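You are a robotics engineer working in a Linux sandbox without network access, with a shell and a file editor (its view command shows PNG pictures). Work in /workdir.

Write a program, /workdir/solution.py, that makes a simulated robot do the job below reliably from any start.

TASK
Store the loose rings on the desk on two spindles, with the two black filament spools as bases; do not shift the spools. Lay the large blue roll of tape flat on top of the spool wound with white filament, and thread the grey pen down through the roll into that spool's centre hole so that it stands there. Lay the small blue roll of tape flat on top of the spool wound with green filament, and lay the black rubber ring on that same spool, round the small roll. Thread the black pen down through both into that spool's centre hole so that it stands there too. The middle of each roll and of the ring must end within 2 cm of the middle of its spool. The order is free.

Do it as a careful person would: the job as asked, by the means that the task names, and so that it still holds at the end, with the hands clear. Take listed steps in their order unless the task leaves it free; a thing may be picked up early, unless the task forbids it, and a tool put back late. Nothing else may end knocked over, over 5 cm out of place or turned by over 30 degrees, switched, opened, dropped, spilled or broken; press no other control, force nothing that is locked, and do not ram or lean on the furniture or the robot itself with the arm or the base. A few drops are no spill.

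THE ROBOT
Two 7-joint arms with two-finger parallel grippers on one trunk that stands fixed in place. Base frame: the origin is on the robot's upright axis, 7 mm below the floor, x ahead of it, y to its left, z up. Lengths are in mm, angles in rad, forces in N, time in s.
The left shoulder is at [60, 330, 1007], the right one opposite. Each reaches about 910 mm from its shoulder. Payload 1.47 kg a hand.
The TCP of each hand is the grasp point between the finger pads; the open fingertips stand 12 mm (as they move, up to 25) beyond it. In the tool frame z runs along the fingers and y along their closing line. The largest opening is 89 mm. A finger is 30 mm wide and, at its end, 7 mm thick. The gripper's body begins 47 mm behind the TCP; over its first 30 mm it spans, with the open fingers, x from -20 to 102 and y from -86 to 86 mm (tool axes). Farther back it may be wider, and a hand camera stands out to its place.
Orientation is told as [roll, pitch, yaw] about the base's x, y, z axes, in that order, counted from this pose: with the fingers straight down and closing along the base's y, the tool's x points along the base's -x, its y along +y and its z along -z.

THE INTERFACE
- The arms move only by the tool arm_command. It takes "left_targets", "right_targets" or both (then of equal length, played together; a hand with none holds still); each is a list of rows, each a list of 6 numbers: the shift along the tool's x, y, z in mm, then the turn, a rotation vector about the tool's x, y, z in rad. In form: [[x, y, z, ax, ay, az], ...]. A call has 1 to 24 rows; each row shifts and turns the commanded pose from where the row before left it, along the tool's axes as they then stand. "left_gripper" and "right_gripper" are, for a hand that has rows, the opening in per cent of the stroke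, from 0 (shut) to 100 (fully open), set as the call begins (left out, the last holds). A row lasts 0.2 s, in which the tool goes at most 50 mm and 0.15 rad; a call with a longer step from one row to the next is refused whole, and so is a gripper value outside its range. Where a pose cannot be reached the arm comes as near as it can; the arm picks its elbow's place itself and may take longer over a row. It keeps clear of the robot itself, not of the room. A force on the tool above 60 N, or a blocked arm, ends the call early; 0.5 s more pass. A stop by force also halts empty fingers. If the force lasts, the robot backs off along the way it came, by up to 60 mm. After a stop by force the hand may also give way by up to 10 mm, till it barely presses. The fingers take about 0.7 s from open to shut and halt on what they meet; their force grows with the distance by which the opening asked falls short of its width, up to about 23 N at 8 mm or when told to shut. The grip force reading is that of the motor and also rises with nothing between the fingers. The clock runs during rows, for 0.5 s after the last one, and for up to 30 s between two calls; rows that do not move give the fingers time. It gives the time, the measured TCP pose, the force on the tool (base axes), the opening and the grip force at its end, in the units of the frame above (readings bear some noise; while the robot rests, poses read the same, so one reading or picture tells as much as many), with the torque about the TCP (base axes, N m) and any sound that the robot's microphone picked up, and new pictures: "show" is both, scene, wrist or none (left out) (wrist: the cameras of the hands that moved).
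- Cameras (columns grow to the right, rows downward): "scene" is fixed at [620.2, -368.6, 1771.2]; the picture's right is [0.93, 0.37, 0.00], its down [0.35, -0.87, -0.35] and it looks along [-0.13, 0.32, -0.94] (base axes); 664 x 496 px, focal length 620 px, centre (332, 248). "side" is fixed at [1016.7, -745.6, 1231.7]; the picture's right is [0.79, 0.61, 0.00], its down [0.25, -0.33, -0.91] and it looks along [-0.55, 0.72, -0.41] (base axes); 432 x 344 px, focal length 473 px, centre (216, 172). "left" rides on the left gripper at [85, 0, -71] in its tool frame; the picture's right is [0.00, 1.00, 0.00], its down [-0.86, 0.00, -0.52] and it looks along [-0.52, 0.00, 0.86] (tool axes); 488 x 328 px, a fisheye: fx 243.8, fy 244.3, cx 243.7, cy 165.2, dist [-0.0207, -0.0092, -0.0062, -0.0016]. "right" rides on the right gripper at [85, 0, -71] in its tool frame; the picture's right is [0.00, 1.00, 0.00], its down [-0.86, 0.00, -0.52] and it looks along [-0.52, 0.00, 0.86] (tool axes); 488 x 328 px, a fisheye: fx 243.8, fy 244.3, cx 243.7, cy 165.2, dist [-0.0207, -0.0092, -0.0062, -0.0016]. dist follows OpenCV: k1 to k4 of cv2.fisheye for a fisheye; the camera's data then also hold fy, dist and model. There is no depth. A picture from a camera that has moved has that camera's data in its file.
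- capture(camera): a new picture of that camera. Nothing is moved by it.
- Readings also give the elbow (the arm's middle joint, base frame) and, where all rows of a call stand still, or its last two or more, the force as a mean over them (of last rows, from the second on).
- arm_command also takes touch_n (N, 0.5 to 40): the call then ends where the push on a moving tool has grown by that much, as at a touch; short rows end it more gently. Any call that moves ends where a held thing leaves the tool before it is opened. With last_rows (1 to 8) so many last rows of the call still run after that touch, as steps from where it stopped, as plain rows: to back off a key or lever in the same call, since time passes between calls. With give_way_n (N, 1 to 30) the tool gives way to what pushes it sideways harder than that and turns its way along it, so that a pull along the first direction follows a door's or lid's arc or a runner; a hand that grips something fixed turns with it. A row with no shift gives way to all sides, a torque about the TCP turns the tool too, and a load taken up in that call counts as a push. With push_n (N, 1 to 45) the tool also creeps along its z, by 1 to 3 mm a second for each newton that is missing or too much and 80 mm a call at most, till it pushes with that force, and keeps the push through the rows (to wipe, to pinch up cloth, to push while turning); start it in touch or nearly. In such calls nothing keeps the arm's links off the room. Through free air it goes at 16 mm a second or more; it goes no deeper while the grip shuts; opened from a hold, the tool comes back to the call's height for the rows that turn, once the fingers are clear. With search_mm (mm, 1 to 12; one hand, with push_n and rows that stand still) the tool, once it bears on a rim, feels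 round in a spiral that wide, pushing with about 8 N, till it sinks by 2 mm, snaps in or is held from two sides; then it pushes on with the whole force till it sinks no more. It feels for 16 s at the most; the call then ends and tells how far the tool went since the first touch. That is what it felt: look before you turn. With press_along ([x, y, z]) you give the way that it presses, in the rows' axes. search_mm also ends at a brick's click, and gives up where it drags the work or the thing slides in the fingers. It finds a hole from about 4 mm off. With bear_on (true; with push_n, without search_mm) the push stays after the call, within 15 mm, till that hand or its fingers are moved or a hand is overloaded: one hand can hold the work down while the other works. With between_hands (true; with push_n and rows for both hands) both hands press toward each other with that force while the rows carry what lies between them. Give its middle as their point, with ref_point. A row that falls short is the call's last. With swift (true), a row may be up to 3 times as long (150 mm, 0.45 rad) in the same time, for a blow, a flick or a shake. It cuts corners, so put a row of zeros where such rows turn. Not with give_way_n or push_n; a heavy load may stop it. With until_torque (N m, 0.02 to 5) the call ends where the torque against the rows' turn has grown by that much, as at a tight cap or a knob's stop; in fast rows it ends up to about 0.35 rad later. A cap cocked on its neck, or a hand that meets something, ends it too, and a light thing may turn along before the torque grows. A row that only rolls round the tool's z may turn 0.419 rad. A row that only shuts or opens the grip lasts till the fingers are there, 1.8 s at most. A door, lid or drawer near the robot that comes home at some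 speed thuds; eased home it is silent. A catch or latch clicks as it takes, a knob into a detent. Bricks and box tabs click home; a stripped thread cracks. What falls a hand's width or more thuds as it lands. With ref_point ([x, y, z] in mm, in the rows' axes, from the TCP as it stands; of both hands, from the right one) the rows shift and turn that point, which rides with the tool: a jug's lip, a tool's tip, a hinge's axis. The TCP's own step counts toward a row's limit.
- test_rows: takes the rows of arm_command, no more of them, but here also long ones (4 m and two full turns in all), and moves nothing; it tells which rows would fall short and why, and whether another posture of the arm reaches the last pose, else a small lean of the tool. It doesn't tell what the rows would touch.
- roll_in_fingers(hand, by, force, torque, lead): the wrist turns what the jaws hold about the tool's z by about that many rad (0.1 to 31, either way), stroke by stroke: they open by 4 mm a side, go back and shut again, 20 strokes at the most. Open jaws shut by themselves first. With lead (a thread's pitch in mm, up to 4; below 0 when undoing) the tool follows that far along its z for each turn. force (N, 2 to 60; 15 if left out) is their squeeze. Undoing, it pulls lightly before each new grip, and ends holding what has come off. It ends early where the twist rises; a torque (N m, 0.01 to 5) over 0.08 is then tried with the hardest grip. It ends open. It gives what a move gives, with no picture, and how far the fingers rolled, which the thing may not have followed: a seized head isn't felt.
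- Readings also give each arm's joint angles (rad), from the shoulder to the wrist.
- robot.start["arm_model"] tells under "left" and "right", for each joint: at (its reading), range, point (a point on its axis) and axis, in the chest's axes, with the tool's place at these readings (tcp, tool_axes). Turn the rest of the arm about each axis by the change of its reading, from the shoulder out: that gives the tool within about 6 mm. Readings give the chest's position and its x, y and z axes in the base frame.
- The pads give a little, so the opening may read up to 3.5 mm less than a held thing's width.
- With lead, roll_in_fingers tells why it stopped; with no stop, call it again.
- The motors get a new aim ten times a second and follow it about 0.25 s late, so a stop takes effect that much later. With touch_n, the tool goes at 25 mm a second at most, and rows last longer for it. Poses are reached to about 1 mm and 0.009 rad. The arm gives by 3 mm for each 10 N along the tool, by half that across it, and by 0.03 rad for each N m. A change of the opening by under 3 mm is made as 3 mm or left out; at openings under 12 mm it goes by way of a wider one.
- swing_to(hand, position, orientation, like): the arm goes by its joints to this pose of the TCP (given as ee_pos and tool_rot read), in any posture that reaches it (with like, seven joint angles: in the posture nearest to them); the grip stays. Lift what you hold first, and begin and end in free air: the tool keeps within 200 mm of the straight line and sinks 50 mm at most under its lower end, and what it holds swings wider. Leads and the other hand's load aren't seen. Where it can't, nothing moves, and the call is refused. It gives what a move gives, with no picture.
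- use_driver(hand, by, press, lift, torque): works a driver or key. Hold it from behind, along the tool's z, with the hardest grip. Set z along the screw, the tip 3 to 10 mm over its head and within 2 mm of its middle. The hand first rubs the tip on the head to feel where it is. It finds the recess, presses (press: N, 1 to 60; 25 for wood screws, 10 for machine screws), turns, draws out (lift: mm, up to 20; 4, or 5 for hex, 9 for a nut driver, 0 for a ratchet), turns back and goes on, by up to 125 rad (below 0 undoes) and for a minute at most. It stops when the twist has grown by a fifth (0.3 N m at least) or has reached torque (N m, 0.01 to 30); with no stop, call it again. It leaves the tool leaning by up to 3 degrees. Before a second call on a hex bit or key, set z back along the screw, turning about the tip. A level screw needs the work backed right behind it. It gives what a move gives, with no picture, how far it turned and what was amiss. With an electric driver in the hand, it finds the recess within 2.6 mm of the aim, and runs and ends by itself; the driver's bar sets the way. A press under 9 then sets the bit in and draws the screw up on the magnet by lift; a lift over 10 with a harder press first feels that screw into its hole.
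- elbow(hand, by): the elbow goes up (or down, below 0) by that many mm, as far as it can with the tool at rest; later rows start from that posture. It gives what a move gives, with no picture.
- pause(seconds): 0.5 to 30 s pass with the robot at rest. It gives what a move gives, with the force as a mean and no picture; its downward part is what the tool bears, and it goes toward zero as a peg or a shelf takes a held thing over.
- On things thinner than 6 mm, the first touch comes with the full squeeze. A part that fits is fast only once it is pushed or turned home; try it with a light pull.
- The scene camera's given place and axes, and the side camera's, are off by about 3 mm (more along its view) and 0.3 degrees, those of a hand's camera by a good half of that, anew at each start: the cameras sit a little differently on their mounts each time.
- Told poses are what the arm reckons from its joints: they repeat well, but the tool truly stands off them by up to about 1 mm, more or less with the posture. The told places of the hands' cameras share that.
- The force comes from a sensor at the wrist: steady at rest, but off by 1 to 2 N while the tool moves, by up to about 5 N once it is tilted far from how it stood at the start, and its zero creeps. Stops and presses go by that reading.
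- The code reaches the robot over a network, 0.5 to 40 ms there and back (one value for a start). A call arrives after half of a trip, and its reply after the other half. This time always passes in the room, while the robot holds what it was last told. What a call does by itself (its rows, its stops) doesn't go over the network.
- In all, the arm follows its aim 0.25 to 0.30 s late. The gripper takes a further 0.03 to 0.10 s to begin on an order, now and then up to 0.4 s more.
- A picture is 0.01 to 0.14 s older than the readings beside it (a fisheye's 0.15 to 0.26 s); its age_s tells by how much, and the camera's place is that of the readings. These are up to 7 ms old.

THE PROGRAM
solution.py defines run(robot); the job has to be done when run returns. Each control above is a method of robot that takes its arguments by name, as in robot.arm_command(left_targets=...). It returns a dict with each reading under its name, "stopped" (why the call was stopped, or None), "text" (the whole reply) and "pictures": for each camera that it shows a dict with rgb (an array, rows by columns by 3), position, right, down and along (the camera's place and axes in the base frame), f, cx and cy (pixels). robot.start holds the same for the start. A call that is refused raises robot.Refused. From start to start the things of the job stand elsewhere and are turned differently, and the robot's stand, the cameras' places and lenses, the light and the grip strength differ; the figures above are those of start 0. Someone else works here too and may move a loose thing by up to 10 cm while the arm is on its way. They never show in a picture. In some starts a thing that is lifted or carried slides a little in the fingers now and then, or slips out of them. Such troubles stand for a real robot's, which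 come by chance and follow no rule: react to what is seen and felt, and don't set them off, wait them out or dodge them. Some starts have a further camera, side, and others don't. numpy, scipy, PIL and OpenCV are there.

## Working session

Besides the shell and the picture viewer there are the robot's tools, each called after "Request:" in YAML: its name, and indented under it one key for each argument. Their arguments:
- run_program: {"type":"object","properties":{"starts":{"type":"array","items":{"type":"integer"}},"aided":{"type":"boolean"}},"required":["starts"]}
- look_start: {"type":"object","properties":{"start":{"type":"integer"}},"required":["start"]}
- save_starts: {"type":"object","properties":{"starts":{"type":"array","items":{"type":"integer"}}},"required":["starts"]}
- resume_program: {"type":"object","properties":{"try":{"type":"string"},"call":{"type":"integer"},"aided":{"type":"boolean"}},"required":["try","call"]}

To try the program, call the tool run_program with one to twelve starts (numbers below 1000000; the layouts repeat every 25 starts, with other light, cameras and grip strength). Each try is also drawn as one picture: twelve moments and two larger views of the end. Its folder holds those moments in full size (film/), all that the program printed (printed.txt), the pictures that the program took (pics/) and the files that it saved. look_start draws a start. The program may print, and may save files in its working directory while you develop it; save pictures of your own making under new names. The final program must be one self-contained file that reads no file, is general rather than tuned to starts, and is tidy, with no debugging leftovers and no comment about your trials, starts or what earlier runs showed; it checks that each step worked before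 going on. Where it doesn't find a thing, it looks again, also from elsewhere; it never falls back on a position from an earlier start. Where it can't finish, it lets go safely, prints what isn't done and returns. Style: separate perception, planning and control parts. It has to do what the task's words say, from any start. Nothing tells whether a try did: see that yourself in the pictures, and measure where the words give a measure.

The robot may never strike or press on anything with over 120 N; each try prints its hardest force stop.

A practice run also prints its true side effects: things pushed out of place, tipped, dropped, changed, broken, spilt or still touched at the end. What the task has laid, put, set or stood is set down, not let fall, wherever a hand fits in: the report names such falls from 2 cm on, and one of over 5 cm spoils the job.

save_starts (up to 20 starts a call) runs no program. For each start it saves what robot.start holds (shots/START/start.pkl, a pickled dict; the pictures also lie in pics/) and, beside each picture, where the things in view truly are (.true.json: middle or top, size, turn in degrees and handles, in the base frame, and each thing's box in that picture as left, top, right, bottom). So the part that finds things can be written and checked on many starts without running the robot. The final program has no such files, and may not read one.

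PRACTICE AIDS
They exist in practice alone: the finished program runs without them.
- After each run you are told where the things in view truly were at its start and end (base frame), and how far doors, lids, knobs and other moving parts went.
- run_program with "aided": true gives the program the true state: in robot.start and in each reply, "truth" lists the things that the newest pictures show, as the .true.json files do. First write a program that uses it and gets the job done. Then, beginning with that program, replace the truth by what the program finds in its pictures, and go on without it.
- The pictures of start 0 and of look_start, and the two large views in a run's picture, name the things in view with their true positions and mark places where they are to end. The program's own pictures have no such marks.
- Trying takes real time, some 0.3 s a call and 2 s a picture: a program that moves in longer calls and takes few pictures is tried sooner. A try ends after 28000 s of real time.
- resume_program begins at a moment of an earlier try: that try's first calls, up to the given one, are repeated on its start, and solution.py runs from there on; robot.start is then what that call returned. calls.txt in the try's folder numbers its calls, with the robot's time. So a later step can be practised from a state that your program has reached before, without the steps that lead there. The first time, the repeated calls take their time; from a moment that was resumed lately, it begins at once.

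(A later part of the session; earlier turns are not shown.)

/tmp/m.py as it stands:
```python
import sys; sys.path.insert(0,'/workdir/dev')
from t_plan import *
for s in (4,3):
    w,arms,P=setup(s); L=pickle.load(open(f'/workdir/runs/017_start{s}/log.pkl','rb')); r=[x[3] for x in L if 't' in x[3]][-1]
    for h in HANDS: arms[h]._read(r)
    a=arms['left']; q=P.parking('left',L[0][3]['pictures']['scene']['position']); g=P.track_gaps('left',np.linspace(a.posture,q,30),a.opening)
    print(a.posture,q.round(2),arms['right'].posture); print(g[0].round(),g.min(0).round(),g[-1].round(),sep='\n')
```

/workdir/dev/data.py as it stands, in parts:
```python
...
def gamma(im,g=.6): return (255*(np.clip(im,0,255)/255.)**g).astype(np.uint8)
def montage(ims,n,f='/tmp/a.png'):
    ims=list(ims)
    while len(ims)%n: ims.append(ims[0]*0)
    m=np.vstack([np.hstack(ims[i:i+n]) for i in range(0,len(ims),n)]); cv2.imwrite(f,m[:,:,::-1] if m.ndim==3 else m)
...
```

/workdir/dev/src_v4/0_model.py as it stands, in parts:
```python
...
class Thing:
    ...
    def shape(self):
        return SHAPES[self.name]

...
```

View /tmp/m.png

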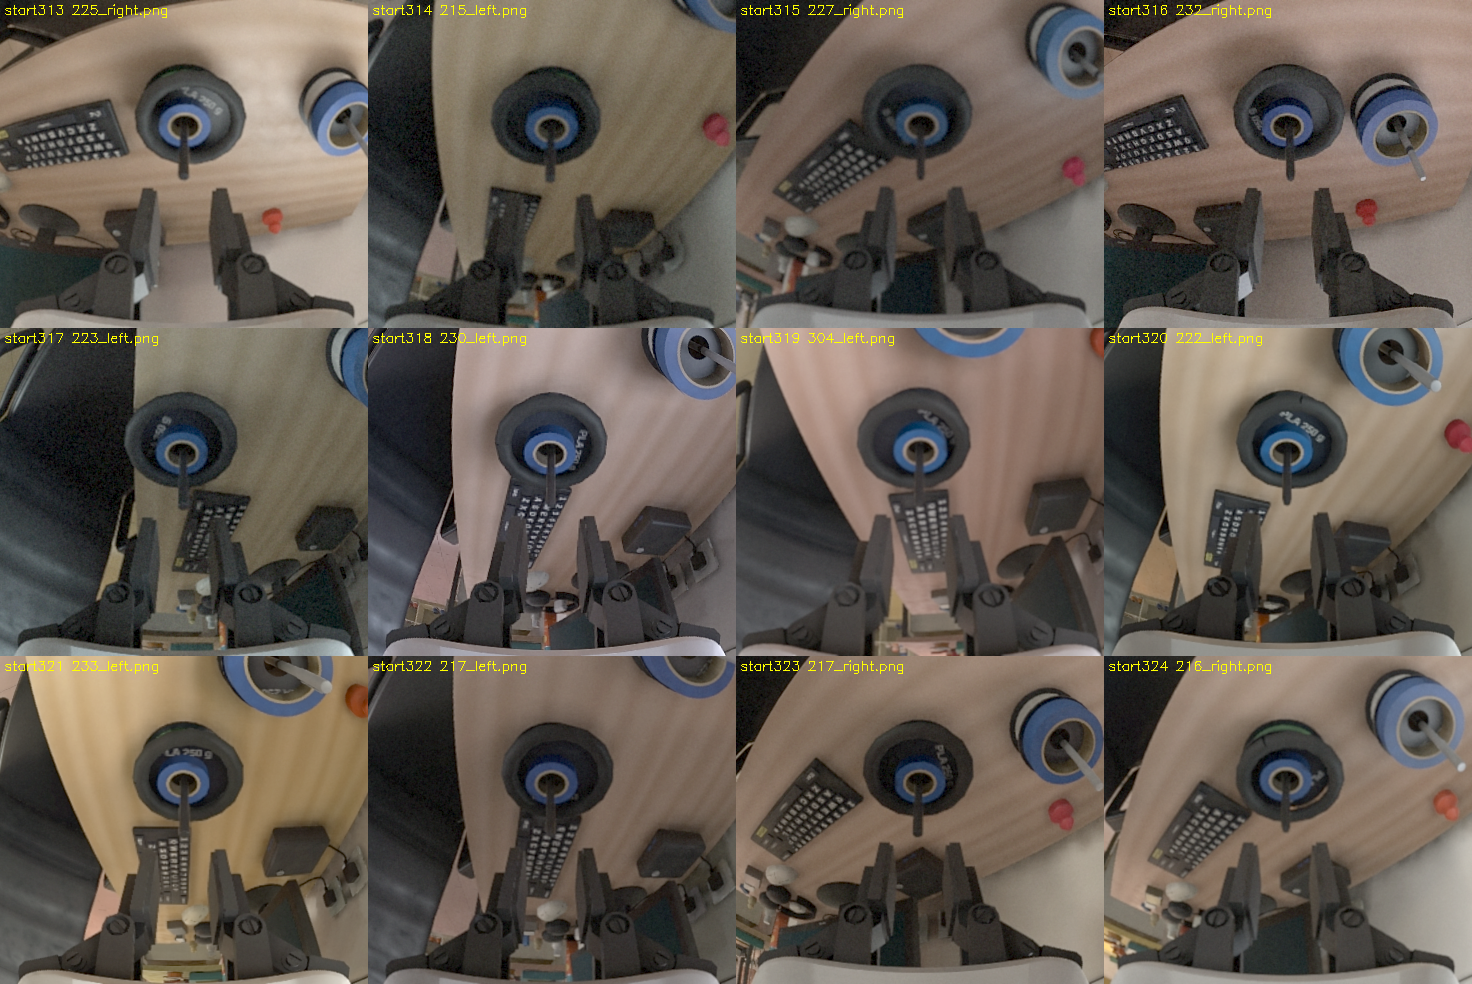

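Request:
run_program:
  starts: [300,301,302,303,304,305,306,307,308,309,310,311]

```text
start 300: the program ran to its end; ended at 287 s after 195 calls; force stops 0; side effects: none; picture: runs/055_start300/film.png
truly, at the start (base frame, mm): masking tape middle [593.0, 108.0, 759.0], turned -46.0 degrees; filament spool middle [566.0, -79.0, 767.0], turned 43.0 degrees; pen middle [386.0, -115.0, 751.0], turned -10.0 degrees; insulating tape middle [475.0, 51.0, 756.0], turned 142.0 degrees; filament spool middle [660.0, -221.0, 767.0], turned 41.0 degrees; ball stand middle [812.0, -123.0, 757.0], turned -49.0 degrees; pen middle [513.0, -321.0, 751.0], turned 169.0 degrees; keyboard esc key middle [691.0, -406.0, 762.0], slid to -0.0 (shut 0.0, open 3.0); keyboard letter z key middle [715.0, -403.0, 762.0], slid to -0.0 (shut 0.0, open 3.0); keyboard letter a key middle [726.0, -385.0, 762.0], slid to -0.0 (shut 0.0, open 3.0); keyboard letter x key middle [727.0, -418.0, 762.0], slid to -0.0 (shut 0.0, open 3.0); keyboard letter q key middle [737.0, -368.0, 762.0], slid to -0.0 (shut 0.0, open 3.0); keyboard letter s key middle [738.0, -400.0, 762.0], slid to -0.0 (shut 0.0, open 3.0)
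truly, at the end (base frame, mm): masking tape middle [567.0, -78.0, 799.0], turned -62.0 degrees; filament spool middle [566.0, -79.0, 767.0], turned 43.0 degrees; pen middle [567.0, -78.0, 817.0], turned 70.0 degrees; insulating tape middle [659.0, -220.0, 796.0], turned 112.0 degrees; filament spool middle [660.0, -221.0, 767.0], turned 41.0 degrees; ball stand middle [665.0, -217.0, 797.0], turned -180.0 degrees; pen middle [659.0, -220.0, 817.0], turned 170.0 degrees; flannel shirt middle [409.0, 576.0, 1446.0], turned -49.0 degrees
truly, parts that move: keyboard esc key slides from 0 (shut) to 3 (open) mm: -0 at the start, -0 to -0 on the way, -0 at the end; keyboard letter z key slides from 0 (shut) to 3 (open) mm: -0 at the start, -0 to -0 on the way, -0 at the end; keyboard letter a key slides from 0 (shut) to 3 (open) mm: -0 at the start, -0 to -0 on the way, -0 at the end; keyboard letter x key slides from 0 (shut) to 3 (open) mm: -0 at the start, -0 to -0 on the way, -0 at the end; keyboard letter q key slides from 0 (shut) to 3 (open) mm: -0 at the start, -0 to -0 on the way, -0 at the end; keyboard letter s key slides from 0 (shut) to 3 (open) mm: -0 at the start, -0 to -0 on the way, -0 at the end; keyboard one key slides from 0 (shut) to 3 (open) mm: -0 at the start, -0 to -0 on the way, -0 at the end; keyboard two key slides from 0 (shut) to 3 (open) mm: -0 at the start, -0 to -0 on the way, -0 at the end

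start 301: the program ran to its end; ended at 310 s after 209 calls; force stops 0; side effects: none; picture: runs/055_start301/film.png
truly, at the start (base frame, mm): masking tape middle [299.0, 668.0, 756.0], turned 85.0 degrees; filament spool middle [489.0, 411.0, 764.0], turned -168.0 degrees; pen middle [352.0, 308.0, 748.0], turned 118.0 degrees; insulating tape middle [306.0, 540.0, 753.0], turned -99.0 degrees; filament spool middle [649.0, 394.0, 764.0], turned 1.0 degrees; ball stand middle [646.0, 604.0, 754.0], turned 1.0 degrees; pen middle [566.0, 291.0, 748.0], turned -171.0 degrees; flannel shirt middle [-147.0, 752.0, 1443.0], turned 0.0 degrees
truly, at the end (base frame, mm): masking tape middle [490.0, 409.0, 796.0], turned 45.0 degrees; filament spool middle [489.0, 411.0, 764.0], turned -168.0 degrees; pen middle [490.0, 410.0, 814.0], turned 110.0 degrees; insulating tape middle [651.0, 394.0, 793.0], turned -134.0 degrees; filament spool middle [649.0, 394.0, 764.0], turned 1.0 degrees; ball stand middle [643.0, 396.0, 794.0], turned -19.0 degrees; pen middle [651.0, 393.0, 814.0], turned -39.0 degrees; flannel shirt middle [-147.0, 752.0, 1443.0], turned 0.0 degrees
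truly, parts that move: keyboard one key slides from 0 (shut) to 3 (open) mm: -0 at the start, -0 to -0 on the way, -0 at the end; keyboard letter q key slides from 0 (shut) to 3 (open) mm: -0 at the start, -0 to -0 on the way, -0 at the end; keyboard two key slides from 0 (shut) to 3 (open) mm: -0 at the start, -0 to -0 on the way, -0 at the end; keyboard letter a key slides from 0 (shut) to 3 (open) mm: -0 at the start, -0 to -0 on the way, -0 at the end; keyboard esc key slides from 0 (shut) to 3 (open) mm: -0 at the start, -0 to -0 on the way, -0 at the end; keyboard letter w key slides from 0 (shut) to 3 (open) mm: -0 at the start, -0 to -0 on the way, -0 at the end; keyboard letter z key slides from 0 (shut) to 3 (open) mm: -0 at the start, -0 to -0 on the way, -0 at the end; keyboard three key slides from 0 (shut) to 3 (open) mm: -0 at the start, -0 to -0 on the way, -0 at the end

start 302: the program ran to its end; ended at 385 s after 242 calls; force stops 0; side effects: none; picture: runs/055_start302/film.png
truly, at the start (base frame, mm): masking tape middle [653.0, 148.0, 758.0], turned -94.0 degrees; filament spool middle [621.0, -76.0, 765.0], turned 48.0 degrees; pen middle [443.0, -73.0, 750.0], turned 54.0 degrees; insulating tape middle [574.0, 43.0, 755.0], turned -134.0 degrees; filament spool middle [668.0, -276.0, 765.0], turned 104.0 degrees; ball stand middle [832.0, -142.0, 755.0], turned -152.0 degrees; pen middle [536.0, -409.0, 750.0], turned -87.0 degrees; keyboard esc key middle [666.0, -445.0, 760.0], slid to -0.0 (shut 0.0, open 3.0); keyboard letter z key middle [690.0, -443.0, 760.0], slid to -0.0 (shut 0.0, open 3.0); keyboard letter a key middle [701.0, -425.0, 760.0], slid to -0.0 (shut 0.0, open 3.0); keyboard letter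 q key middle [714.0, -409.0, 760.0], slid to -0.0 (shut 0.0, open 3.0); keyboard one key middle [725.0, -392.0, 760.0], slid to -0.0 (shut 0.0, open 3.0); keyboard letter s key middle [713.0, -441.0, 760.0], slid to -0.0 (shut 0.0, open 3.0); keyboard letter x key middle [701.0, -459.0, 760.0], slid to -0.0 (shut 0.0, open 3.0); keyboard letter w key middle [725.0, -425.0, 760.0], slid to -0.0 (shut 0.0, open 3.0); keyboard two key middle [737.0, -408.0, 760.0], slid to -0.0 (shut 0.0, open 3.0)
truly, at the end (base frame, mm): masking tape middle [620.0, -75.0, 798.0], turned -112.0 degrees; filament spool middle [621.0, -76.0, 765.0], turned 48.0 degrees; pen middle [622.0, -75.0, 815.0], turned -98.0 degrees; insulating tape middle [667.0, -276.0, 795.0], turned -164.0 degrees; filament spool middle [668.0, -276.0, 765.0], turned 104.0 degrees; ball stand middle [662.0, -280.0, 795.0], turned 177.0 degrees; pen middle [667.0, -271.0, 815.0], turned 167.0 degrees; flannel shirt middle [437.0, 551.0, 1445.0], turned -52.0 degrees
truly, parts that move: keyboard esc key slides from 0 (shut) to 3 (open) mm: -0 at the start, -0 to -0 on the way, -0 at the end; keyboard letter z key slides from 0 (shut) to 3 (open) mm: -0 at the start, -0 to -0 on the way, -0 at the end; keyboard letter a key slides from 0 (shut) to 3 (open) mm: -0 at the start, -0 to -0 on the way, -0 at the end; keyboard letter q key slides from 0 (shut) to 3 (open) mm: -0 at the start, -0 to -0 on the way, -0 at the end; keyboard one key slides from 0 (shut) to 3 (open) mm: -0 at the start, -0 to -0 on the way, -0 at the end; keyboard letter s key slides from 0 (shut) to 3 (open) mm: -0 at the start, -0 to -0 on the way, -0 at the end; keyboard letter x key slides from 0 (shut) to 3 (open) mm: -0 at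 the start, -0 to -0 on the way, -0 at the end; keyboard letter w key slides from 0 (shut) to 3 (open) mm: -0 at the start, -0 to -0 on the way, -0 at the end
Setback: the grey pen slipped.

start 303: the program ran to its end; ended at 479 s after 299 calls; force stops 0; side effects: none; picture: runs/055_start303/film.png
truly, at the start (base frame, mm): masking tape middle [614.0, 327.0, 750.0], turned 141.0 degrees; filament spool middle [586.0, 24.0, 757.0], turned -41.0 degrees; pen middle [375.0, -11.0, 742.0], turned -122.0 degrees; insulating tape middle [499.0, 177.0, 747.0], turned 15.0 degrees; filament spool middle [588.0, -201.0, 757.0], turned 45.0 degrees; ball stand middle [806.0, 18.0, 747.0], turned -41.0 degrees; pen middle [368.0, 56.0, 742.0], turned 42.0 degrees; flannel shirt middle [312.0, 656.0, 1437.0], turned -41.0 degrees; keyboard esc key middle [724.0, -279.0, 752.0], slid to -0.0 (shut 0.0, open 3.0); keyboard letter z key middle [748.0, -273.0, 752.0], slid to -0.0 (shut 0.0, open 3.0); keyboard letter a key middle [755.0, -253.0, 752.0], slid to -0.0 (shut 0.0, open 3.0); keyboard letter q key middle [765.0, -235.0, 752.0], slid to -0.0 (shut 0.0, open 3.0); keyboard one key middle [773.0, -216.0, 752.0], slid to -0.0 (shut 0.0, open 3.0); keyboard letter x key middle [762.0, -286.0, 752.0], slid to -0.0 (shut 0.0, open 3.0); keyboard letter s key middle [769.0, -267.0, 752.0], slid to -0.0 (shut 0.0, open 3.0); keyboard letter w key middle [779.0, -249.0, 752.0], slid to -0.0 (shut 0.0, open 3.0)
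truly, at the end (base frame, mm): masking tape middle [586.0, 24.0, 790.0], turned 105.0 degrees; filament spool middle [586.0, 24.0, 757.0], turned -41.0 degrees; pen middle [585.0, 23.0, 807.0], turned 70.0 degrees; insulating tape middle [586.0, -199.0, 787.0], turned -20.0 degrees; filament spool middle [588.0, -201.0, 757.0], turned 45.0 degrees; ball stand middle [580.0, -199.0, 787.0], turned -71.0 degrees; pen middle [587.0, -200.0, 807.0], turned -39.0 degrees; flannel shirt middle [312.0, 656.0, 1437.0], turned -41.0 degrees
truly, parts that move: keyboard esc key slides from 0 (shut) to 3 (open) mm: -0 at the start, -0 to -0 on the way, -0 at the end; keyboard letter z key slides from 0 (shut) to 3 (open) mm: -0 at the start, -0 to -0 on the way, -0 at the end; keyboard letter a key slides from 0 (shut) to 3 (open) mm: -0 at the start, -0 to -0 on the way, -0 at the end; keyboard letter q key slides from 0 (shut) to 3 (open) mm: -0 at the start, -0 to -0 on the way, -0 at the end; keyboard one key slides from 0 (shut) to 3 (open) mm: -0 at the start, -0 to -0 on the way, -0 at the end; keyboard letter x key slides from 0 (shut) to 3 (open) mm: -0 at the start, -0 to -0 on the way, -0 at the end; keyboard letter s key slides from 0 (shut) to 3 (open) mm: -0 at the start, -0 to -0 on the way, -0 at the end; keyboard letter w key slides from 0 (shut) to 3 (open) mm: -0 at the start, -0 to -0 on the way, -0 at the end
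Setback: the black pen slipped.
Setback: the black pen slipped.

start 304: the program ran to its end; ended at 277 s after 188 calls; force stops 0; side effects: none; picture: runs/055_start304/film.png
truly, at the start (base frame, mm): masking tape middle [626.0, 230.0, 750.0], turned -39.0 degrees; filament spool middle [595.0, -17.0, 758.0], turned -128.0 degrees; pen middle [466.0, 13.0, 742.0], turned 72.0 degrees; insulating tape middle [564.0, 125.0, 747.0], turned 47.0 degrees; filament spool middle [674.0, -135.0, 758.0], turned 140.0 degrees; ball stand middle [822.0, 38.0, 748.0], turned -43.0 degrees; pen middle [583.0, -192.0, 742.0], turned -27.0 degrees; rubber stress toy middle [746.0, 147.0, 764.0], turned -39.0 degrees; keyboard esc key middle [743.0, -284.0, 753.0], slid to -0.0 (shut 0.0, open 3.0); keyboard letter z key middle [766.0, -277.0, 753.0], slid to -0.0 (shut 0.0, open 3.0); keyboard letter a key middle [773.0, -258.0, 753.0], slid to -0.0 (shut 0.0, open 3.0); keyboard letter q key middle [782.0, -239.0, 753.0], slid to -0.0 (shut 0.0, open 3.0); keyboard one key middle [789.0, -219.0, 753.0], slid to -0.0 (shut 0.0, open 3.0); keyboard letter x key middle [780.0, -290.0, 753.0], slid to -0.0 (shut 0.0, open 3.0); keyboard letter s key middle [787.0, -271.0, 753.0], slid to -0.0 (shut 0.0, open 3.0); keyboard letter w key middle [796.0, -252.0, 753.0], slid to -0.0 (shut 0.0, open 3.0)
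truly, at the end (base frame, mm): masking tape middle [594.0, -18.0, 790.0], turned -65.0 degrees; filament spool middle [595.0, -17.0, 758.0], turned -128.0 degrees; pen middle [594.0, -17.0, 808.0], turned -119.0 degrees; insulating tape middle [674.0, -134.0, 787.0], turned 22.0 degrees; filament spool middle [674.0, -135.0, 758.0], turned 140.0 degrees; ball stand middle [667.0, -137.0, 788.0], turned -50.0 degrees; pen middle [675.0, -134.0, 808.0], turned -30.0 degrees; flannel shirt middle [296.0, 634.0, 1437.0], turned -39.0 degrees
truly, parts that move: keyboard esc key slides from 0 (shut) to 3 (open) mm: -0 at the start, -0 to -0 on the way, -0 at the end; keyboard letter z key slides from 0 (shut) to 3 (open) mm: -0 at the start, -0 to -0 on the way, -0 at the end; keyboard letter a key slides from 0 (shut) to 3 (open) mm: -0 at the start, -0 to -0 on the way, -0 at the end; keyboard letter q key slides from 0 (shut) to 3 (open) mm: -0 at the start, -0 to -0 on the way, -0 at the end; keyboard one key slides from 0 (shut) to 3 (open) mm: -0 at the start, -0 to -0 on the way, -0 at the end; keyboard letter x key slides from 0 (shut) to 3 (open) mm: -0 at the start, -0 to -0 on the way, -0 at the end; keyboard letter s key slides from 0 (shut) to 3 (open) mm: -0 at the start, -0 to -0 on the way, -0 at the end; keyboard letter w key slides from 0 (shut) to 3 (open) mm: -0 at the start, -0 to -0 on the way, -0 at the end

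start 305: the program ran to its end; ended at 366 s after 239 calls; force stops 0; side effects: none; picture: runs/055_start305/film.png
truly, at the start (base frame, mm): masking tape middle [588.0, 158.0, 753.0], turned -114.0 degrees; filament spool middle [586.0, -67.0, 761.0], turned -46.0 degrees; pen middle [383.0, -64.0, 745.0], turned 170.0 degrees; insulating tape middle [459.0, 64.0, 750.0], turned 142.0 degrees; filament spool middle [581.0, -334.0, 761.0], turned -27.0 degrees; ball stand middle [786.0, -87.0, 751.0], turned 42.0 degrees; pen middle [514.0, -161.0, 745.0], turned 107.0 degrees; rubber stress toy middle [754.0, 47.0, 767.0], turned -46.0 degrees
truly, at the end (base frame, mm): masking tape middle [584.0, -65.0, 793.0], turned -136.0 degrees; filament spool middle [586.0, -67.0, 761.0], turned -46.0 degrees; pen middle [586.0, -67.0, 811.0], turned -172.0 degrees; insulating tape middle [580.0, -334.0, 790.0], turned 100.0 degrees; filament spool middle [581.0, -334.0, 761.0], turned -27.0 degrees; ball stand middle [585.0, -326.0, 791.0], turned -102.0 degrees; pen middle [579.0, -335.0, 811.0], turned -141.0 degrees; flannel shirt middle [368.0, 587.0, 1440.0], turned -46.0 degrees
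truly, parts that move: keyboard esc key slides from 0 (shut) to 3 (open) mm: -0 at the start, -0 to -0 on the way, -0 at the end; keyboard letter z key slides from 0 (shut) to 3 (open) mm: -0 at the start, -0 to -0 on the way, -0 at the end; keyboard letter a key slides from 0 (shut) to 3 (open) mm: -0 at the start, -0 to -0 on the way, -0 at the end; keyboard letter q key slides from 0 (shut) to 3 (open) mm: -0 at the start, -0 to -0 on the way, -0 at the end; keyboard letter x key slides from 0 (shut) to 3 (open) mm: -0 at the start, -0 to -0 on the way, -0 at the end; keyboard letter s key slides from 0 (shut) to 3 (open) mm: -0 at the start, -0 to -0 on the way, -0 at the end; keyboard one key slides from 0 (shut) to 3 (open) mm: -0 at the start, -0 to -0 on the way, -0 at the end; keyboard letter w key slides from 0 (shut) to 3 (open) mm: -0 at the start, -0 to -0 on the way, -0 at the end
Setback: the black pen slipped.

start 306: the program ran to its end; ended at 495 s after 317 calls; force stops 0; side effects: insulating tape tipped; picture: runs/055_start306/film.png
truly, at the start (base frame, mm): masking tape middle [664.0, 289.0, 746.0], turned -168.0 degrees; filament spool middle [616.0, 72.0, 753.0], turned 54.0 degrees; pen middle [327.0, 4.0, 738.0], turned -70.0 degrees; insulating tape middle [498.0, 147.0, 743.0], turned 21.0 degrees; filament spool middle [668.0, -126.0, 753.0], turned -102.0 degrees; ball stand middle [816.0, 61.0, 743.0], turned -39.0 degrees; pen middle [471.0, -22.0, 738.0], turned 32.0 degrees; keyboard esc key middle [742.0, -238.0, 748.0], slid to -0.0 (shut 0.0, open 3.0)
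truly, at the end (base frame, mm): masking tape middle [616.0, 69.0, 786.0], turned 171.0 degrees; filament spool middle [617.0, 72.0, 753.0], turned 54.0 degrees; pen middle [620.0, 72.0, 803.0], turned -137.0 degrees; insulating tape middle [677.0, -121.0, 783.0], turned 35.0 degrees; filament spool middle [676.0, -126.0, 753.0], turned -103.0 degrees; ball stand middle [673.0, -131.0, 783.0], turned -10.0 degrees; pen middle [676.0, -126.0, 803.0], turned -80.0 degrees; flannel shirt middle [305.0, 685.0, 1433.0], turned -40.0 degrees
truly, parts that move: keyboard esc key slides from 0 (shut) to 3 (open) mm: -0 at the start, -0 to -0 on the way, -0 at the end; keyboard letter a key slides from 0 (shut) to 3 (open) mm: -0 at the start, -0 to -0 on the way, -0 at the end; keyboard letter q key slides from 0 (shut) to 3 (open) mm: -0 at the start, -0 to -0 on the way, -0 at the end; keyboard one key slides from 0 (shut) to 3 (open) mm: -0 at the start, -0 to -0 on the way, -0 at the end; keyboard letter z key slides from 0 (shut) to 3 (open) mm: -0 at the start, -0 to -0 on the way, -0 at the end; keyboard letter s key slides from 0 (shut) to 3 (open) mm: -0 at the start, -0 to -0 on the way, -0 at the end; keyboard letter w key slides from 0 (shut) to 3 (open) mm: -0 at the start, -0 to -0 on the way, -0 at the end; keyboard two key slides from 0 (shut) to 3 (open) mm: -0 at the start, -0 to -0 on the way, -0 at the end
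Setback: the small roll slipped.
Setback: there is no way to take the small roll.
Setback: the small roll is no longer where it was.

start 307: the program ran to its end; ended at 328 s after 203 calls; force stops 0; side effects: none; picture: runs/055_start307/film.png
truly, at the start (base frame, mm): masking tape middle [691.0, 175.0, 756.0], turned -46.0 degrees; filament spool middle [567.0, -61.0, 764.0], turned 55.0 degrees; pen middle [436.0, 30.0, 748.0], turned -133.0 degrees; insulating tape middle [527.0, 158.0, 753.0], turned 155.0 degrees; filament spool middle [620.0, -245.0, 764.0], turned -76.0 degrees; ball stand middle [806.0, -70.0, 754.0], turned -49.0 degrees; pen middle [423.0, -212.0, 748.0], turned 128.0 degrees; flannel shirt middle [408.0, 631.0, 1443.0], turned -49.0 degrees; keyboard esc key middle [683.0, -352.0, 759.0], slid to -0.0 (shut 0.0, open 3.0); keyboard letter z key middle [707.0, -350.0, 759.0], slid to -0.0 (shut 0.0, open 3.0); keyboard letter a key middle [718.0, -331.0, 759.0], slid to -0.0 (shut 0.0, open 3.0); keyboard letter q key middle [730.0, -315.0, 759.0], slid to -0.0 (shut 0.0, open 3.0); keyboard one key middle [740.0, -297.0, 759.0], slid to -0.0 (shut 0.0, open 3.0); keyboard letter x key middle [719.0, -365.0, 759.0], slid to -0.0 (shut 0.0, open 3.0); keyboard letter s key middle [730.0, -347.0, 759.0], slid to -0.0 (shut 0.0, open 3.0); keyboard letter w key middle [742.0, -330.0, 759.0], slid to -0.0 (shut 0.0, open 3.0)
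truly, at the end (base frame, mm): masking tape middle [566.0, -61.0, 796.0], turned -70.0 degrees; filament spool middle [567.0, -61.0, 764.0], turned 55.0 degrees; pen middle [568.0, -59.0, 814.0], turned -30.0 degrees; insulating tape middle [620.0, -244.0, 793.0], turned 115.0 degrees; filament spool middle [621.0, -245.0, 764.0], turned -76.0 degrees; ball stand middle [614.0, -249.0, 794.0], turned 18.0 degrees; pen middle [621.0, -245.0, 814.0], turned 127.0 degrees; flannel shirt middle [408.0, 631.0, 1443.0], turned -49.0 degrees
truly, parts that move: keyboard esc key slides from 0 (shut) to 3 (open) mm: -0 at the start, -0 to -0 on the way, -0 at the end; keyboard letter z key slides from 0 (shut) to 3 (open) mm: -0 at the start, -0 to -0 on the way, -0 at the end; keyboard letter a key slides from 0 (shut) to 3 (open) mm: -0 at the start, -0 to -0 on the way, -0 at the end; keyboard letter q key slides from 0 (shut) to 3 (open) mm: -0 at the start, -0 to -0 on the way, -0 at the end; keyboard one key slides from 0 (shut) to 3 (open) mm: -0 at the start, -0 to -0 on the way, -0 at the end; keyboard letter x key slides from 0 (shut) to 3 (open) mm: -0 at the start, -0 to -0 on the way, -0 at the end; keyboard letter s key slides from 0 (shut) to 3 (open) mm: -0 at the start, -0 to -0 on the way, -0 at the end; keyboard letter w key slides from 0 (shut) to 3 (open) mm: -0 at the start, -0 to -0 on the way, -0 at the end

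start 308: the program ran to its end; ended at 377 s after 239 calls; force stops 0; side effects: none; picture: runs/055_start308/film.png
truly, at the start (base frame, mm): masking tape middle [686.0, 72.0, 760.0], turned -129.0 degrees; filament spool middle [595.0, -47.0, 768.0], turned 128.0 degrees; pen middle [307.0, -92.0, 752.0], turned 66.0 degrees; insulating tape middle [422.0, -37.0, 757.0], turned 30.0 degrees; filament spool middle [592.0, -338.0, 768.0], turned 159.0 degrees; ball stand middle [811.0, -152.0, 758.0], turned 11.0 degrees; pen middle [412.0, -160.0, 752.0], turned -160.0 degrees; flannel shirt middle [420.0, 556.0, 1447.0], turned -51.0 degrees; checked shirt middle [245.0, 787.0, 1427.0], turned -51.0 degrees
truly, at the end (base frame, mm): masking tape middle [594.0, -47.0, 800.0], turned -141.0 degrees; filament spool middle [595.0, -47.0, 768.0], turned 128.0 degrees; pen middle [598.0, -48.0, 818.0], turned -33.0 degrees; insulating tape middle [592.0, -336.0, 797.0], turned -15.0 degrees; filament spool middle [593.0, -338.0, 768.0], turned 159.0 degrees; ball stand middle [587.0, -344.0, 798.0], turned 67.0 degrees; pen middle [592.0, -338.0, 818.0], turned -99.0 degrees; flannel shirt middle [420.0, 556.0, 1447.0], turned -51.0 degrees
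truly, parts that move: keyboard esc key slides from 0 (shut) to 3 (open) mm: -0 at the start, -0 to -0 on the way, -0 at the end; keyboard letter a key slides from 0 (shut) to 3 (open) mm: -0 at the start, -0 to -0 on the way, -0 at the end; keyboard letter q key slides from 0 (shut) to 3 (open) mm: -0 at the start, -0 to -0 on the way, -0 at the end; keyboard letter z key slides from 0 (shut) to 3 (open) mm: -0 at the start, -0 to -0 on the way, -0 at the end; keyboard one key slides from 0 (shut) to 3 (open) mm: -0 at the start, -0 to -0 on the way, -0 at the end; keyboard letter s key slides from 0 (shut) to 3 (open) mm: -0 at the start, -0 to -0 on the way, -0 at the end; keyboard letter w key slides from 0 (shut) to 3 (open) mm: -0 at the start, -0 to -0 on the way, -0 at the end; keyboard two key slides from 0 (shut) to 3 (open) mm: -0 at the start, -0 to -0 on the way, -0 at the end
Setback: the grey pen slipped.

start 309: the program ran to its end; ended at 283 s after 184 calls; force stops 0; side effects: none; picture: runs/055_start309/film.png
truly, at the start (base frame, mm): masking tape middle [613.0, 158.0, 754.0], turned 165.0 degrees; filament spool middle [602.0, -47.0, 761.0], turned -43.0 degrees; pen middle [375.0, -57.0, 746.0], turned 32.0 degrees; insulating tape middle [504.0, 59.0, 751.0], turned -109.0 degrees; filament spool middle [686.0, -182.0, 761.0], turned -108.0 degrees; ball stand middle [821.0, -62.0, 751.0], turned -43.0 degrees; pen middle [460.0, -124.0, 746.0], turned 84.0 degrees
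truly, at the end (base frame, mm): masking tape middle [601.0, -45.0, 794.0], turned 144.0 degrees; filament spool middle [602.0, -47.0, 761.0], turned -43.0 degrees; pen middle [602.0, -46.0, 811.0], turned -128.0 degrees; insulating tape middle [685.0, -182.0, 791.0], turned -134.0 degrees; filament spool middle [686.0, -182.0, 761.0], turned -108.0 degrees; ball stand middle [681.0, -188.0, 791.0], turned 47.0 degrees; pen middle [686.0, -183.0, 811.0], turned -133.0 degrees; flannel shirt middle [356.0, 596.0, 1441.0], turned -44.0 degrees
truly, parts that move: keyboard one key slides from 0 (shut) to 3 (open) mm: -0 at the start, -0 to -0 on the way, -0 at the end; keyboard letter q key slides from 0 (shut) to 3 (open) mm: -0 at the start, -0 to -0 on the way, -0 at the end; keyboard letter a key slides from 0 (shut) to 3 (open) mm: -0 at the start, -0 to -0 on the way, -0 at the end; keyboard esc key slides from 0 (shut) to 3 (open) mm: -0 at the start, -0 to -0 on the way, -0 at the end; keyboard two key slides from 0 (shut) to 3 (open) mm: -0 at the start, -0 to -0 on the way, -0 at the end; keyboard letter z key slides from 0 (shut) to 3 (open) mm: -0 at the start, -0 to -0 on the way, -0 at the end; keyboard letter w key slides from 0 (shut) to 3 (open) mm: -0 at the start, -0 to -0 on the way, -0 at the end; keyboard letter s key slides from 0 (shut) to 3 (open) mm: -0 at the start, -0 to -0 on the way, -0 at the end

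start 310: the program ran to its end; ended at 367 s after 234 calls; force stops 0; side effects: none; picture: runs/055_start310/film.png
truly, at the start (base frame, mm): masking tape middle [694.0, 261.0, 759.0], turned 127.0 degrees; filament spool middle [635.0, 73.0, 767.0], turned -121.0 degrees; pen middle [443.0, 37.0, 751.0], turned -146.0 degrees; insulating tape middle [529.0, 182.0, 756.0], turned -166.0 degrees; filament spool middle [718.0, -102.0, 767.0], turned -119.0 degrees; ball stand middle [827.0, 30.0, 757.0], turned -39.0 degrees; pen middle [547.0, -104.0, 751.0], turned 30.0 degrees; flannel shirt middle [313.0, 652.0, 1446.0], turned -39.0 degrees; keyboard esc key middle [755.0, -269.0, 762.0], slid to -0.0 (shut 0.0, open 3.0); keyboard letter z key middle [778.0, -262.0, 762.0], slid to -0.0 (shut 0.0, open 3.0); keyboard letter a key middle [785.0, -243.0, 762.0], slid to -0.0 (shut 0.0, open 3.0)
truly, at the end (base frame, mm): masking tape middle [632.0, 73.0, 799.0], turned 112.0 degrees; filament spool middle [634.0, 73.0, 767.0], turned -121.0 degrees; pen middle [634.0, 74.0, 817.0], turned 161.0 degrees; insulating tape middle [719.0, -101.0, 796.0], turned 159.0 degrees; filament spool middle [718.0, -102.0, 767.0], turned -119.0 degrees; ball stand middle [711.0, -103.0, 797.0], turned -60.0 degrees; pen middle [720.0, -104.0, 817.0], turned -164.0 degrees; flannel shirt middle [313.0, 652.0, 1446.0], turned -39.0 degrees
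truly, parts that move: keyboard esc key slides from 0 (shut) to 3 (open) mm: -0 at the start, -0 to -0 on the way, -0 at the end; keyboard letter z key slides from 0 (shut) to 3 (open) mm: -0 at the start, -0 to -0 on the way, -0 at the end; keyboard letter a key slides from 0 (shut) to 3 (open) mm: -0 at the start, -0 to -0 on the way, -0 at the end; keyboard one key slides from 0 (shut) to 3 (open) mm: -0 at the start, -0 to -0 on the way, -0 at the end; keyboard letter q key slides from 0 (shut) to 3 (open) mm: -0 at the start, -0 to -0 on the way, -0 at the end; keyboard two key slides from 0 (shut) to 3 (open) mm: -0 at the start, -0 to -0 on the way, -0 at the end; keyboard letter w key slides from 0 (shut) to 3 (open) mm: -0 at the start, -0 to -0 on the way, -0 at the end; keyboard letter s key slides from 0 (shut) to 3 (open) mm: -0 at the start, -0 to -0 on the way, -0 at the end

start 311: the program ran to its end; ended at 284 s after 186 calls; force stops 0; side effects: none; picture: runs/055_start311/film.png
truly, at the start (base frame, mm): masking tape middle [668.0, 236.0, 746.0], turned 33.0 degrees; filament spool middle [602.0, 17.0, 754.0], turned -147.0 degrees; pen middle [402.0, 18.0, 738.0], turned 90.0 degrees; insulating tape middle [486.0, 167.0, 743.0], turned -84.0 degrees; filament spool middle [674.0, -148.0, 754.0], turned 152.0 degrees; ball stand middle [839.0, -36.0, 744.0], turned -41.0 degrees; pen middle [461.0, -179.0, 738.0], turned 106.0 degrees; flannel shirt middle [335.0, 624.0, 1433.0], turned -44.0 degrees
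truly, at the end (base frame, mm): masking tape middle [600.0, 17.0, 786.0], turned 9.0 degrees; filament spool middle [602.0, 17.0, 754.0], turned -147.0 degrees; pen middle [602.0, 17.0, 804.0], turned 30.0 degrees; insulating tape middle [673.0, -147.0, 783.0], turned -114.0 degrees; filament spool middle [674.0, -147.0, 754.0], turned 152.0 degrees; ball stand middle [667.0, -153.0, 784.0], turned 40.0 degrees; pen middle [673.0, -147.0, 804.0], turned -47.0 degrees; flannel shirt middle [335.0, 624.0, 1433.0], turned -44.0 degrees
truly, parts that move: keyboard one key slides from 0 (shut) to 3 (open) mm: -0 at the start, -0 to -0 on the way, -0 at the end; keyboard letter q key slides from 0 (shut) to 3 (open) mm: -0 at the start, -0 to -0 on the way, -0 at the end; keyboard two key slides from 0 (shut) to 3 (open) mm: -0 at the start, -0 to -0 on the way, -0 at the end; keyboard letter a key slides from 0 (shut) to 3 (open) mm: -0 at the start, -0 to -0 on the way, -0 at the end; keyboard letter w key slides from 0 (shut) to 3 (open) mm: -0 at the start, -0 to -0 on the way, -0 at the end; keyboard esc key slides from 0 (shut) to 3 (open) mm: -0 at the start, -0 to -0 on the way, -0 at the end; keyboard letter z key slides from 0 (shut) to 3 (open) mm: -0 at the start, -0 to -0 on the way, -0 at the end; keyboard three key slides from 0 (shut) to 3 (open) mm: -0 at the start, -0 to -0 on the way, -0 at the end
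```

```bash
cd /workdir && cat runs/055_start306/printed.txt; wc -l runs/055_start306/calls.txt; cut -c1-170 runs/055_start306/calls.txt | sed -n 1,12p; ls runs/055_start306 runs/055_start306/film; ls runs/055_start306/pics | grep png | tr '\n' ' '
```

```text
Setback: the small roll slipped.
Setback: there is no way to take the small roll.
Setback: the small roll is no longer where it was.
317 runs/055_start306/calls.txt
1 4.2 s swing_to
2 6.3 s swing_to
3 6.3 s capture
4 12.4 s swing_to
5 13.4 s pause
6 13.5 s capture
7 14.7 s swing_to
8 15.7 s pause
9 15.8 s capture
10 18.1 s swing_to
11 19.2 s arm_command
12 20.2 s pause
runs/055_start306:
calls.txt
film
film.png
pics
printed.txt
solution.py

runs/055_start306/film:
00_0s.png
01_18s.png
02_41s.png
03_70s.png
04_94s.png
05_126s.png
06_158s.png
07_192s.png
08_250s.png
09_344s.png
10_428s.png
11_495s.png
000_left.png 000_right.png 000_scene.png 000_side.png 004_scene.png 008_right.png 011_right.png 016_right.png 020_right.png 025_right.png 031_right.png 040_scene.png 043_left.png 047_left.png 051_left.png 055_left.png 059_left.png 062_scene.png 065_right.png 069_right.png 073_right.png 077_right.png 080_right.png 087_left.png 090_left.png 096_left.png 099_left.png 105_left.png 109_left.png 113_left.png 123_left.png 126_left.png 131_left.png 140_left.png 143_left.png 149_left.png 151_scene.png 154_left.png 157_left.png 160_left.png 164_left.png 167_left.png 173_right.png 176_right.png 182_right.png 187_right.png 191_right.png 199_right.png 205_left.png 208_left.png 214_left.png 219_left.png 222_left.png 233_left.png 238_left.png 241_left.png 245_left.png 250_left.png 254_left.png 263_left.png 268_left.png 271_left.png 276_left.png 283_left.png 287_left.png 298_left.png 303_right.png 307_right.png 311_right.png 317_right.png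 326_right.png 337_right.png 339_scene.png 342_left.png 345_left.png 348_left.png 351_left.png 355_left.png 358_left.png 
```

View /workdir/runs/055_start306/film.png

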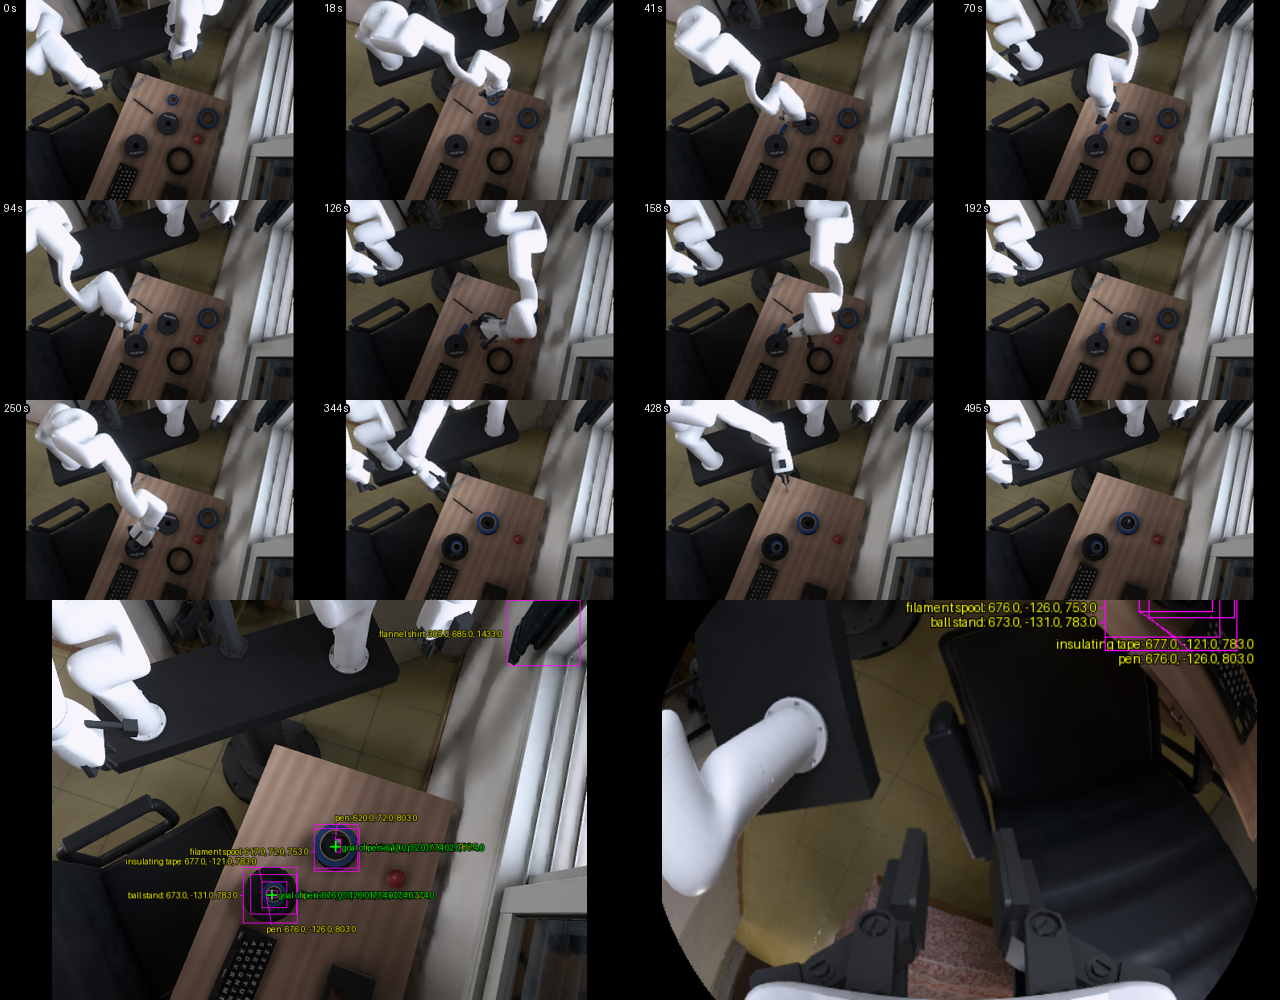

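```bash
cd /workdir && python - <<'E'
import cv2, numpy as np, glob
fs=sorted(glob.glob('runs/055_start306/film/*.png'))
ims=[]
for f in fs:
    im=cv2.imread(f); 
    if not ims: print(im.shape)
    h,w=im.shape[:2]
    s=w/664
    c=im[int(270*s):int(420*s),int(215*s):int(395*s)]
    c=cv2.resize(c,(360,300),interpolation=cv2.INTER_CUBIC)
    c=np.clip((c/255.)**0.6*255,0,255).astype(np.uint8)
    cv2.putText(c,f.split('/')[-1],(3,14),0,0.5,(0,255,255),1)
    cv2.drawMarker(c,(116,182),(0,255,0),cv2.MARKER_CROSS,9,1)
    ims.append(c)
cv2.imwrite('/tmp/a.png',np.vstack([np.hstack(ims[i:i+4]) for i in range(0,12,4)]))
E
cat runs/055_start306/calls.txt | sed -n 1,180p | awk '{printf "%s:%s:%s ",$1,$2,substr($4,1,5)} END{print ""}'; cat dev/m.py; ls src dev
```

```text
(400, 640, 3)
1:4.2:swing 2:6.3:swing 3:6.3:captu 4:12.4:swing 5:13.4:pause 6:13.5:captu 7:14.7:swing 8:15.7:pause 9:15.8:captu 10:18.1:swing 11:19.2:arm_c 12:20.2:pause 13:20.3:captu 14:22.4:arm_c 15:23.4:pause 16:23.4:captu 17:25.2:arm_c 18:28.4:arm_c 19:29.4:pause 20:29.4:captu 21:31.6:arm_c 22:32.5:arm_c 23:34.1:arm_c 24:35.2:pause 25:35.2:captu 26:37.5:arm_c 27:38.6:arm_c 28:40.6:pause 29:41.8:arm_c 30:44.3:arm_c 31:46.5:swing 32:46.5:captu 33:49.1:swing 34:50.1:pause 35:50.1:captu 36:52.0:swing 37:53.0:pause 38:53.0:captu 39:58.6:swing 40:59.6:pause 41:59.6:captu 42:63.1:swing 43:64.1:pause 44:64.1:captu 45:70.2:swing 46:71.2:pause 47:71.2:captu 48:80.2:swing 49:80.2:captu 50:83.0:swing 51:84.1:pause 52:84.1:captu 53:86.2:swing 54:87.2:pause 55:87.3:captu 56:94.3:swing 57:95.3:pause 58:95.4:captu 59:101.5:swing 60:102.5:pause 61:102.6:captu 62:104.3:swing 63:105.4:pause 64:105.4:captu 65:112.9:swing 66:116.4:swing 67:118.3:arm_c 68:119.3:pause 69:119.3:captu 70:121.4:arm_c 71:122.4:pause 72:122.4:captu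 73:125.0:arm_c 74:126.0:swing 75:127.0:arm_c 76:128.0:pause 77:128.0:captu 78:130.2:arm_c 79:131.2:pause 80:131.2:captu 81:133.8:arm_c 82:136.6:swing 83:137.6:arm_c 84:138.6:pause 85:138.6:captu 86:140.9:arm_c 87:141.9:pause 88:141.9:captu 89:143.8:arm_c 90:146.9:arm_c 91:147.9:pause 92:147.9:captu 93:149.5:arm_c 94:150.4:arm_c 95:152.0:arm_c 96:154.7:arm_c 97:155.8:swing 98:156.7:arm_c 99:157.7:pause 100:157.8:captu 101:159.8:arm_c 102:160.8:pause 103:160.9:captu 104:162.7:arm_c 105:166.1:arm_c 106:167.1:pause 107:167.1:captu 108:168.7:arm_c 109:169.6:arm_c 110:171.4:arm_c 111:173.9:arm_c 112:176.7:swing 113:177.7:arm_c 114:178.7:pause 115:178.7:captu 116:180.8:arm_c 117:181.8:pause 118:181.8:captu 119:184.5:arm_c 120:187.3:swing 121:188.2:arm_c 122:189.3:pause 123:189.3:captu 124:192.1:swing 125:192.1:captu 126:193.8:swing 127:194.9:pause 128:194.9:captu 129:197.5:swing 130:198.5:pause 131:198.6:captu 132:200.0:swing 133:201.1:pause 134:201.1:captu 135:206.7:swing 136:207.7:pause 137:207.8:captu 138:214.2:swing 139:215.2:pause 140:215.2:captu 141:221.7:swing 142:225.8:swing 143:227.0:arm_c 144:228.0:pause 145:228.0:captu 146:230.1:arm_c 147:231.2:pause 148:231.2:captu 149:232.9:arm_c 150:236.8:arm_c 151:237.9:arm_c 152:239.0:pause 153:239.0:captu 154:241.1:arm_c 155:242.0:arm_c 156:243.5:arm_c 157:244.5:pause 158:244.5:captu 159:248.5:arm_c 160:249.5:pause 161:249.6:captu 162:251.0:arm_c 163:252.8:arm_c 164:253.9:arm_c 165:255.9:pause 166:257.1:arm_c 167:259.6:arm_c 168:260.7:pause 169:260.7:captu 170:263.8:swing 171:266.6:swing 172:268.0:arm_c 173:269.0:pause 174:269.0:captu 175:271.0:arm_c 176:272.1:pause 177:272.1:captu 178:274.1:arm_c 179:277.1:arm_c 180:278.3:arm_c 
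import sys,glob,cv2,numpy as np
d=sys.argv[1]; ims=[]
for n in sys.argv[2:]:
    f=sorted(glob.glob(f'runs/{d}/pics/{int(n):03d}_*.png'))[0]
    im=cv2.imread(f); im=(255*(im/255.)**0.55).astype(np.uint8); im=cv2.resize(im,(634,426),interpolation=cv2.INTER_CUBIC)
    cv2.putText(im,f.split('/')[-1],(5,18),0,.6,(0,255,255),1); ims.append(im)
while len(ims)%3: ims.append(ims[0]*0)
cv2.imwrite('/tmp/m.png',np.vstack([np.hstack(ims[i:i+3]) for i in range(0,len(ims),3)]))
dev:
base.py
build.sh
calls.py
camoff.pkl
common.py
data.py
desk.pkl
drop.py
e1.py
e2.py
e3.py
e4.py
e5.py
e6.py
e7.py
e8.py
ed.py
fake.py
final_v1.py
final_v2.py
final_v3.py
final_v4.py
first.pkl
hang.py
kin0.py
lean.py
m.py
mk_first.py
mk_hang.py
moves.py
par.json
penlog.py
rec.py
res.py
ringgrip.py
ringlog.py
room0.py
set1.pkl
src_v2
src_v3
src_v4
stand.py
stub_say.py
stubjob.py
t_cal.py
t_cal2.py
t_desk.py
t_first.py
t_hang.py
t_hang2.py
t_height.py
t_lean.py
t_light.py
t_oval.py
t_perch.py
t_pin.py
t_pin2.py
t_plan.py
t_pseat.py
t_ready.py
t_ring.py
t_scene.py
t_seat.py
t_seat3.py
t_seat4.py
t_seat5.py
t_spin.py
t_stand.py
t_stress.py
t_vol.py
t_wood.py
t_wrist.py
tr.py
v.py
wob.py

src:
0_model.py
1_perception.py
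2_planning.py
3_control.py
4_job.py
```

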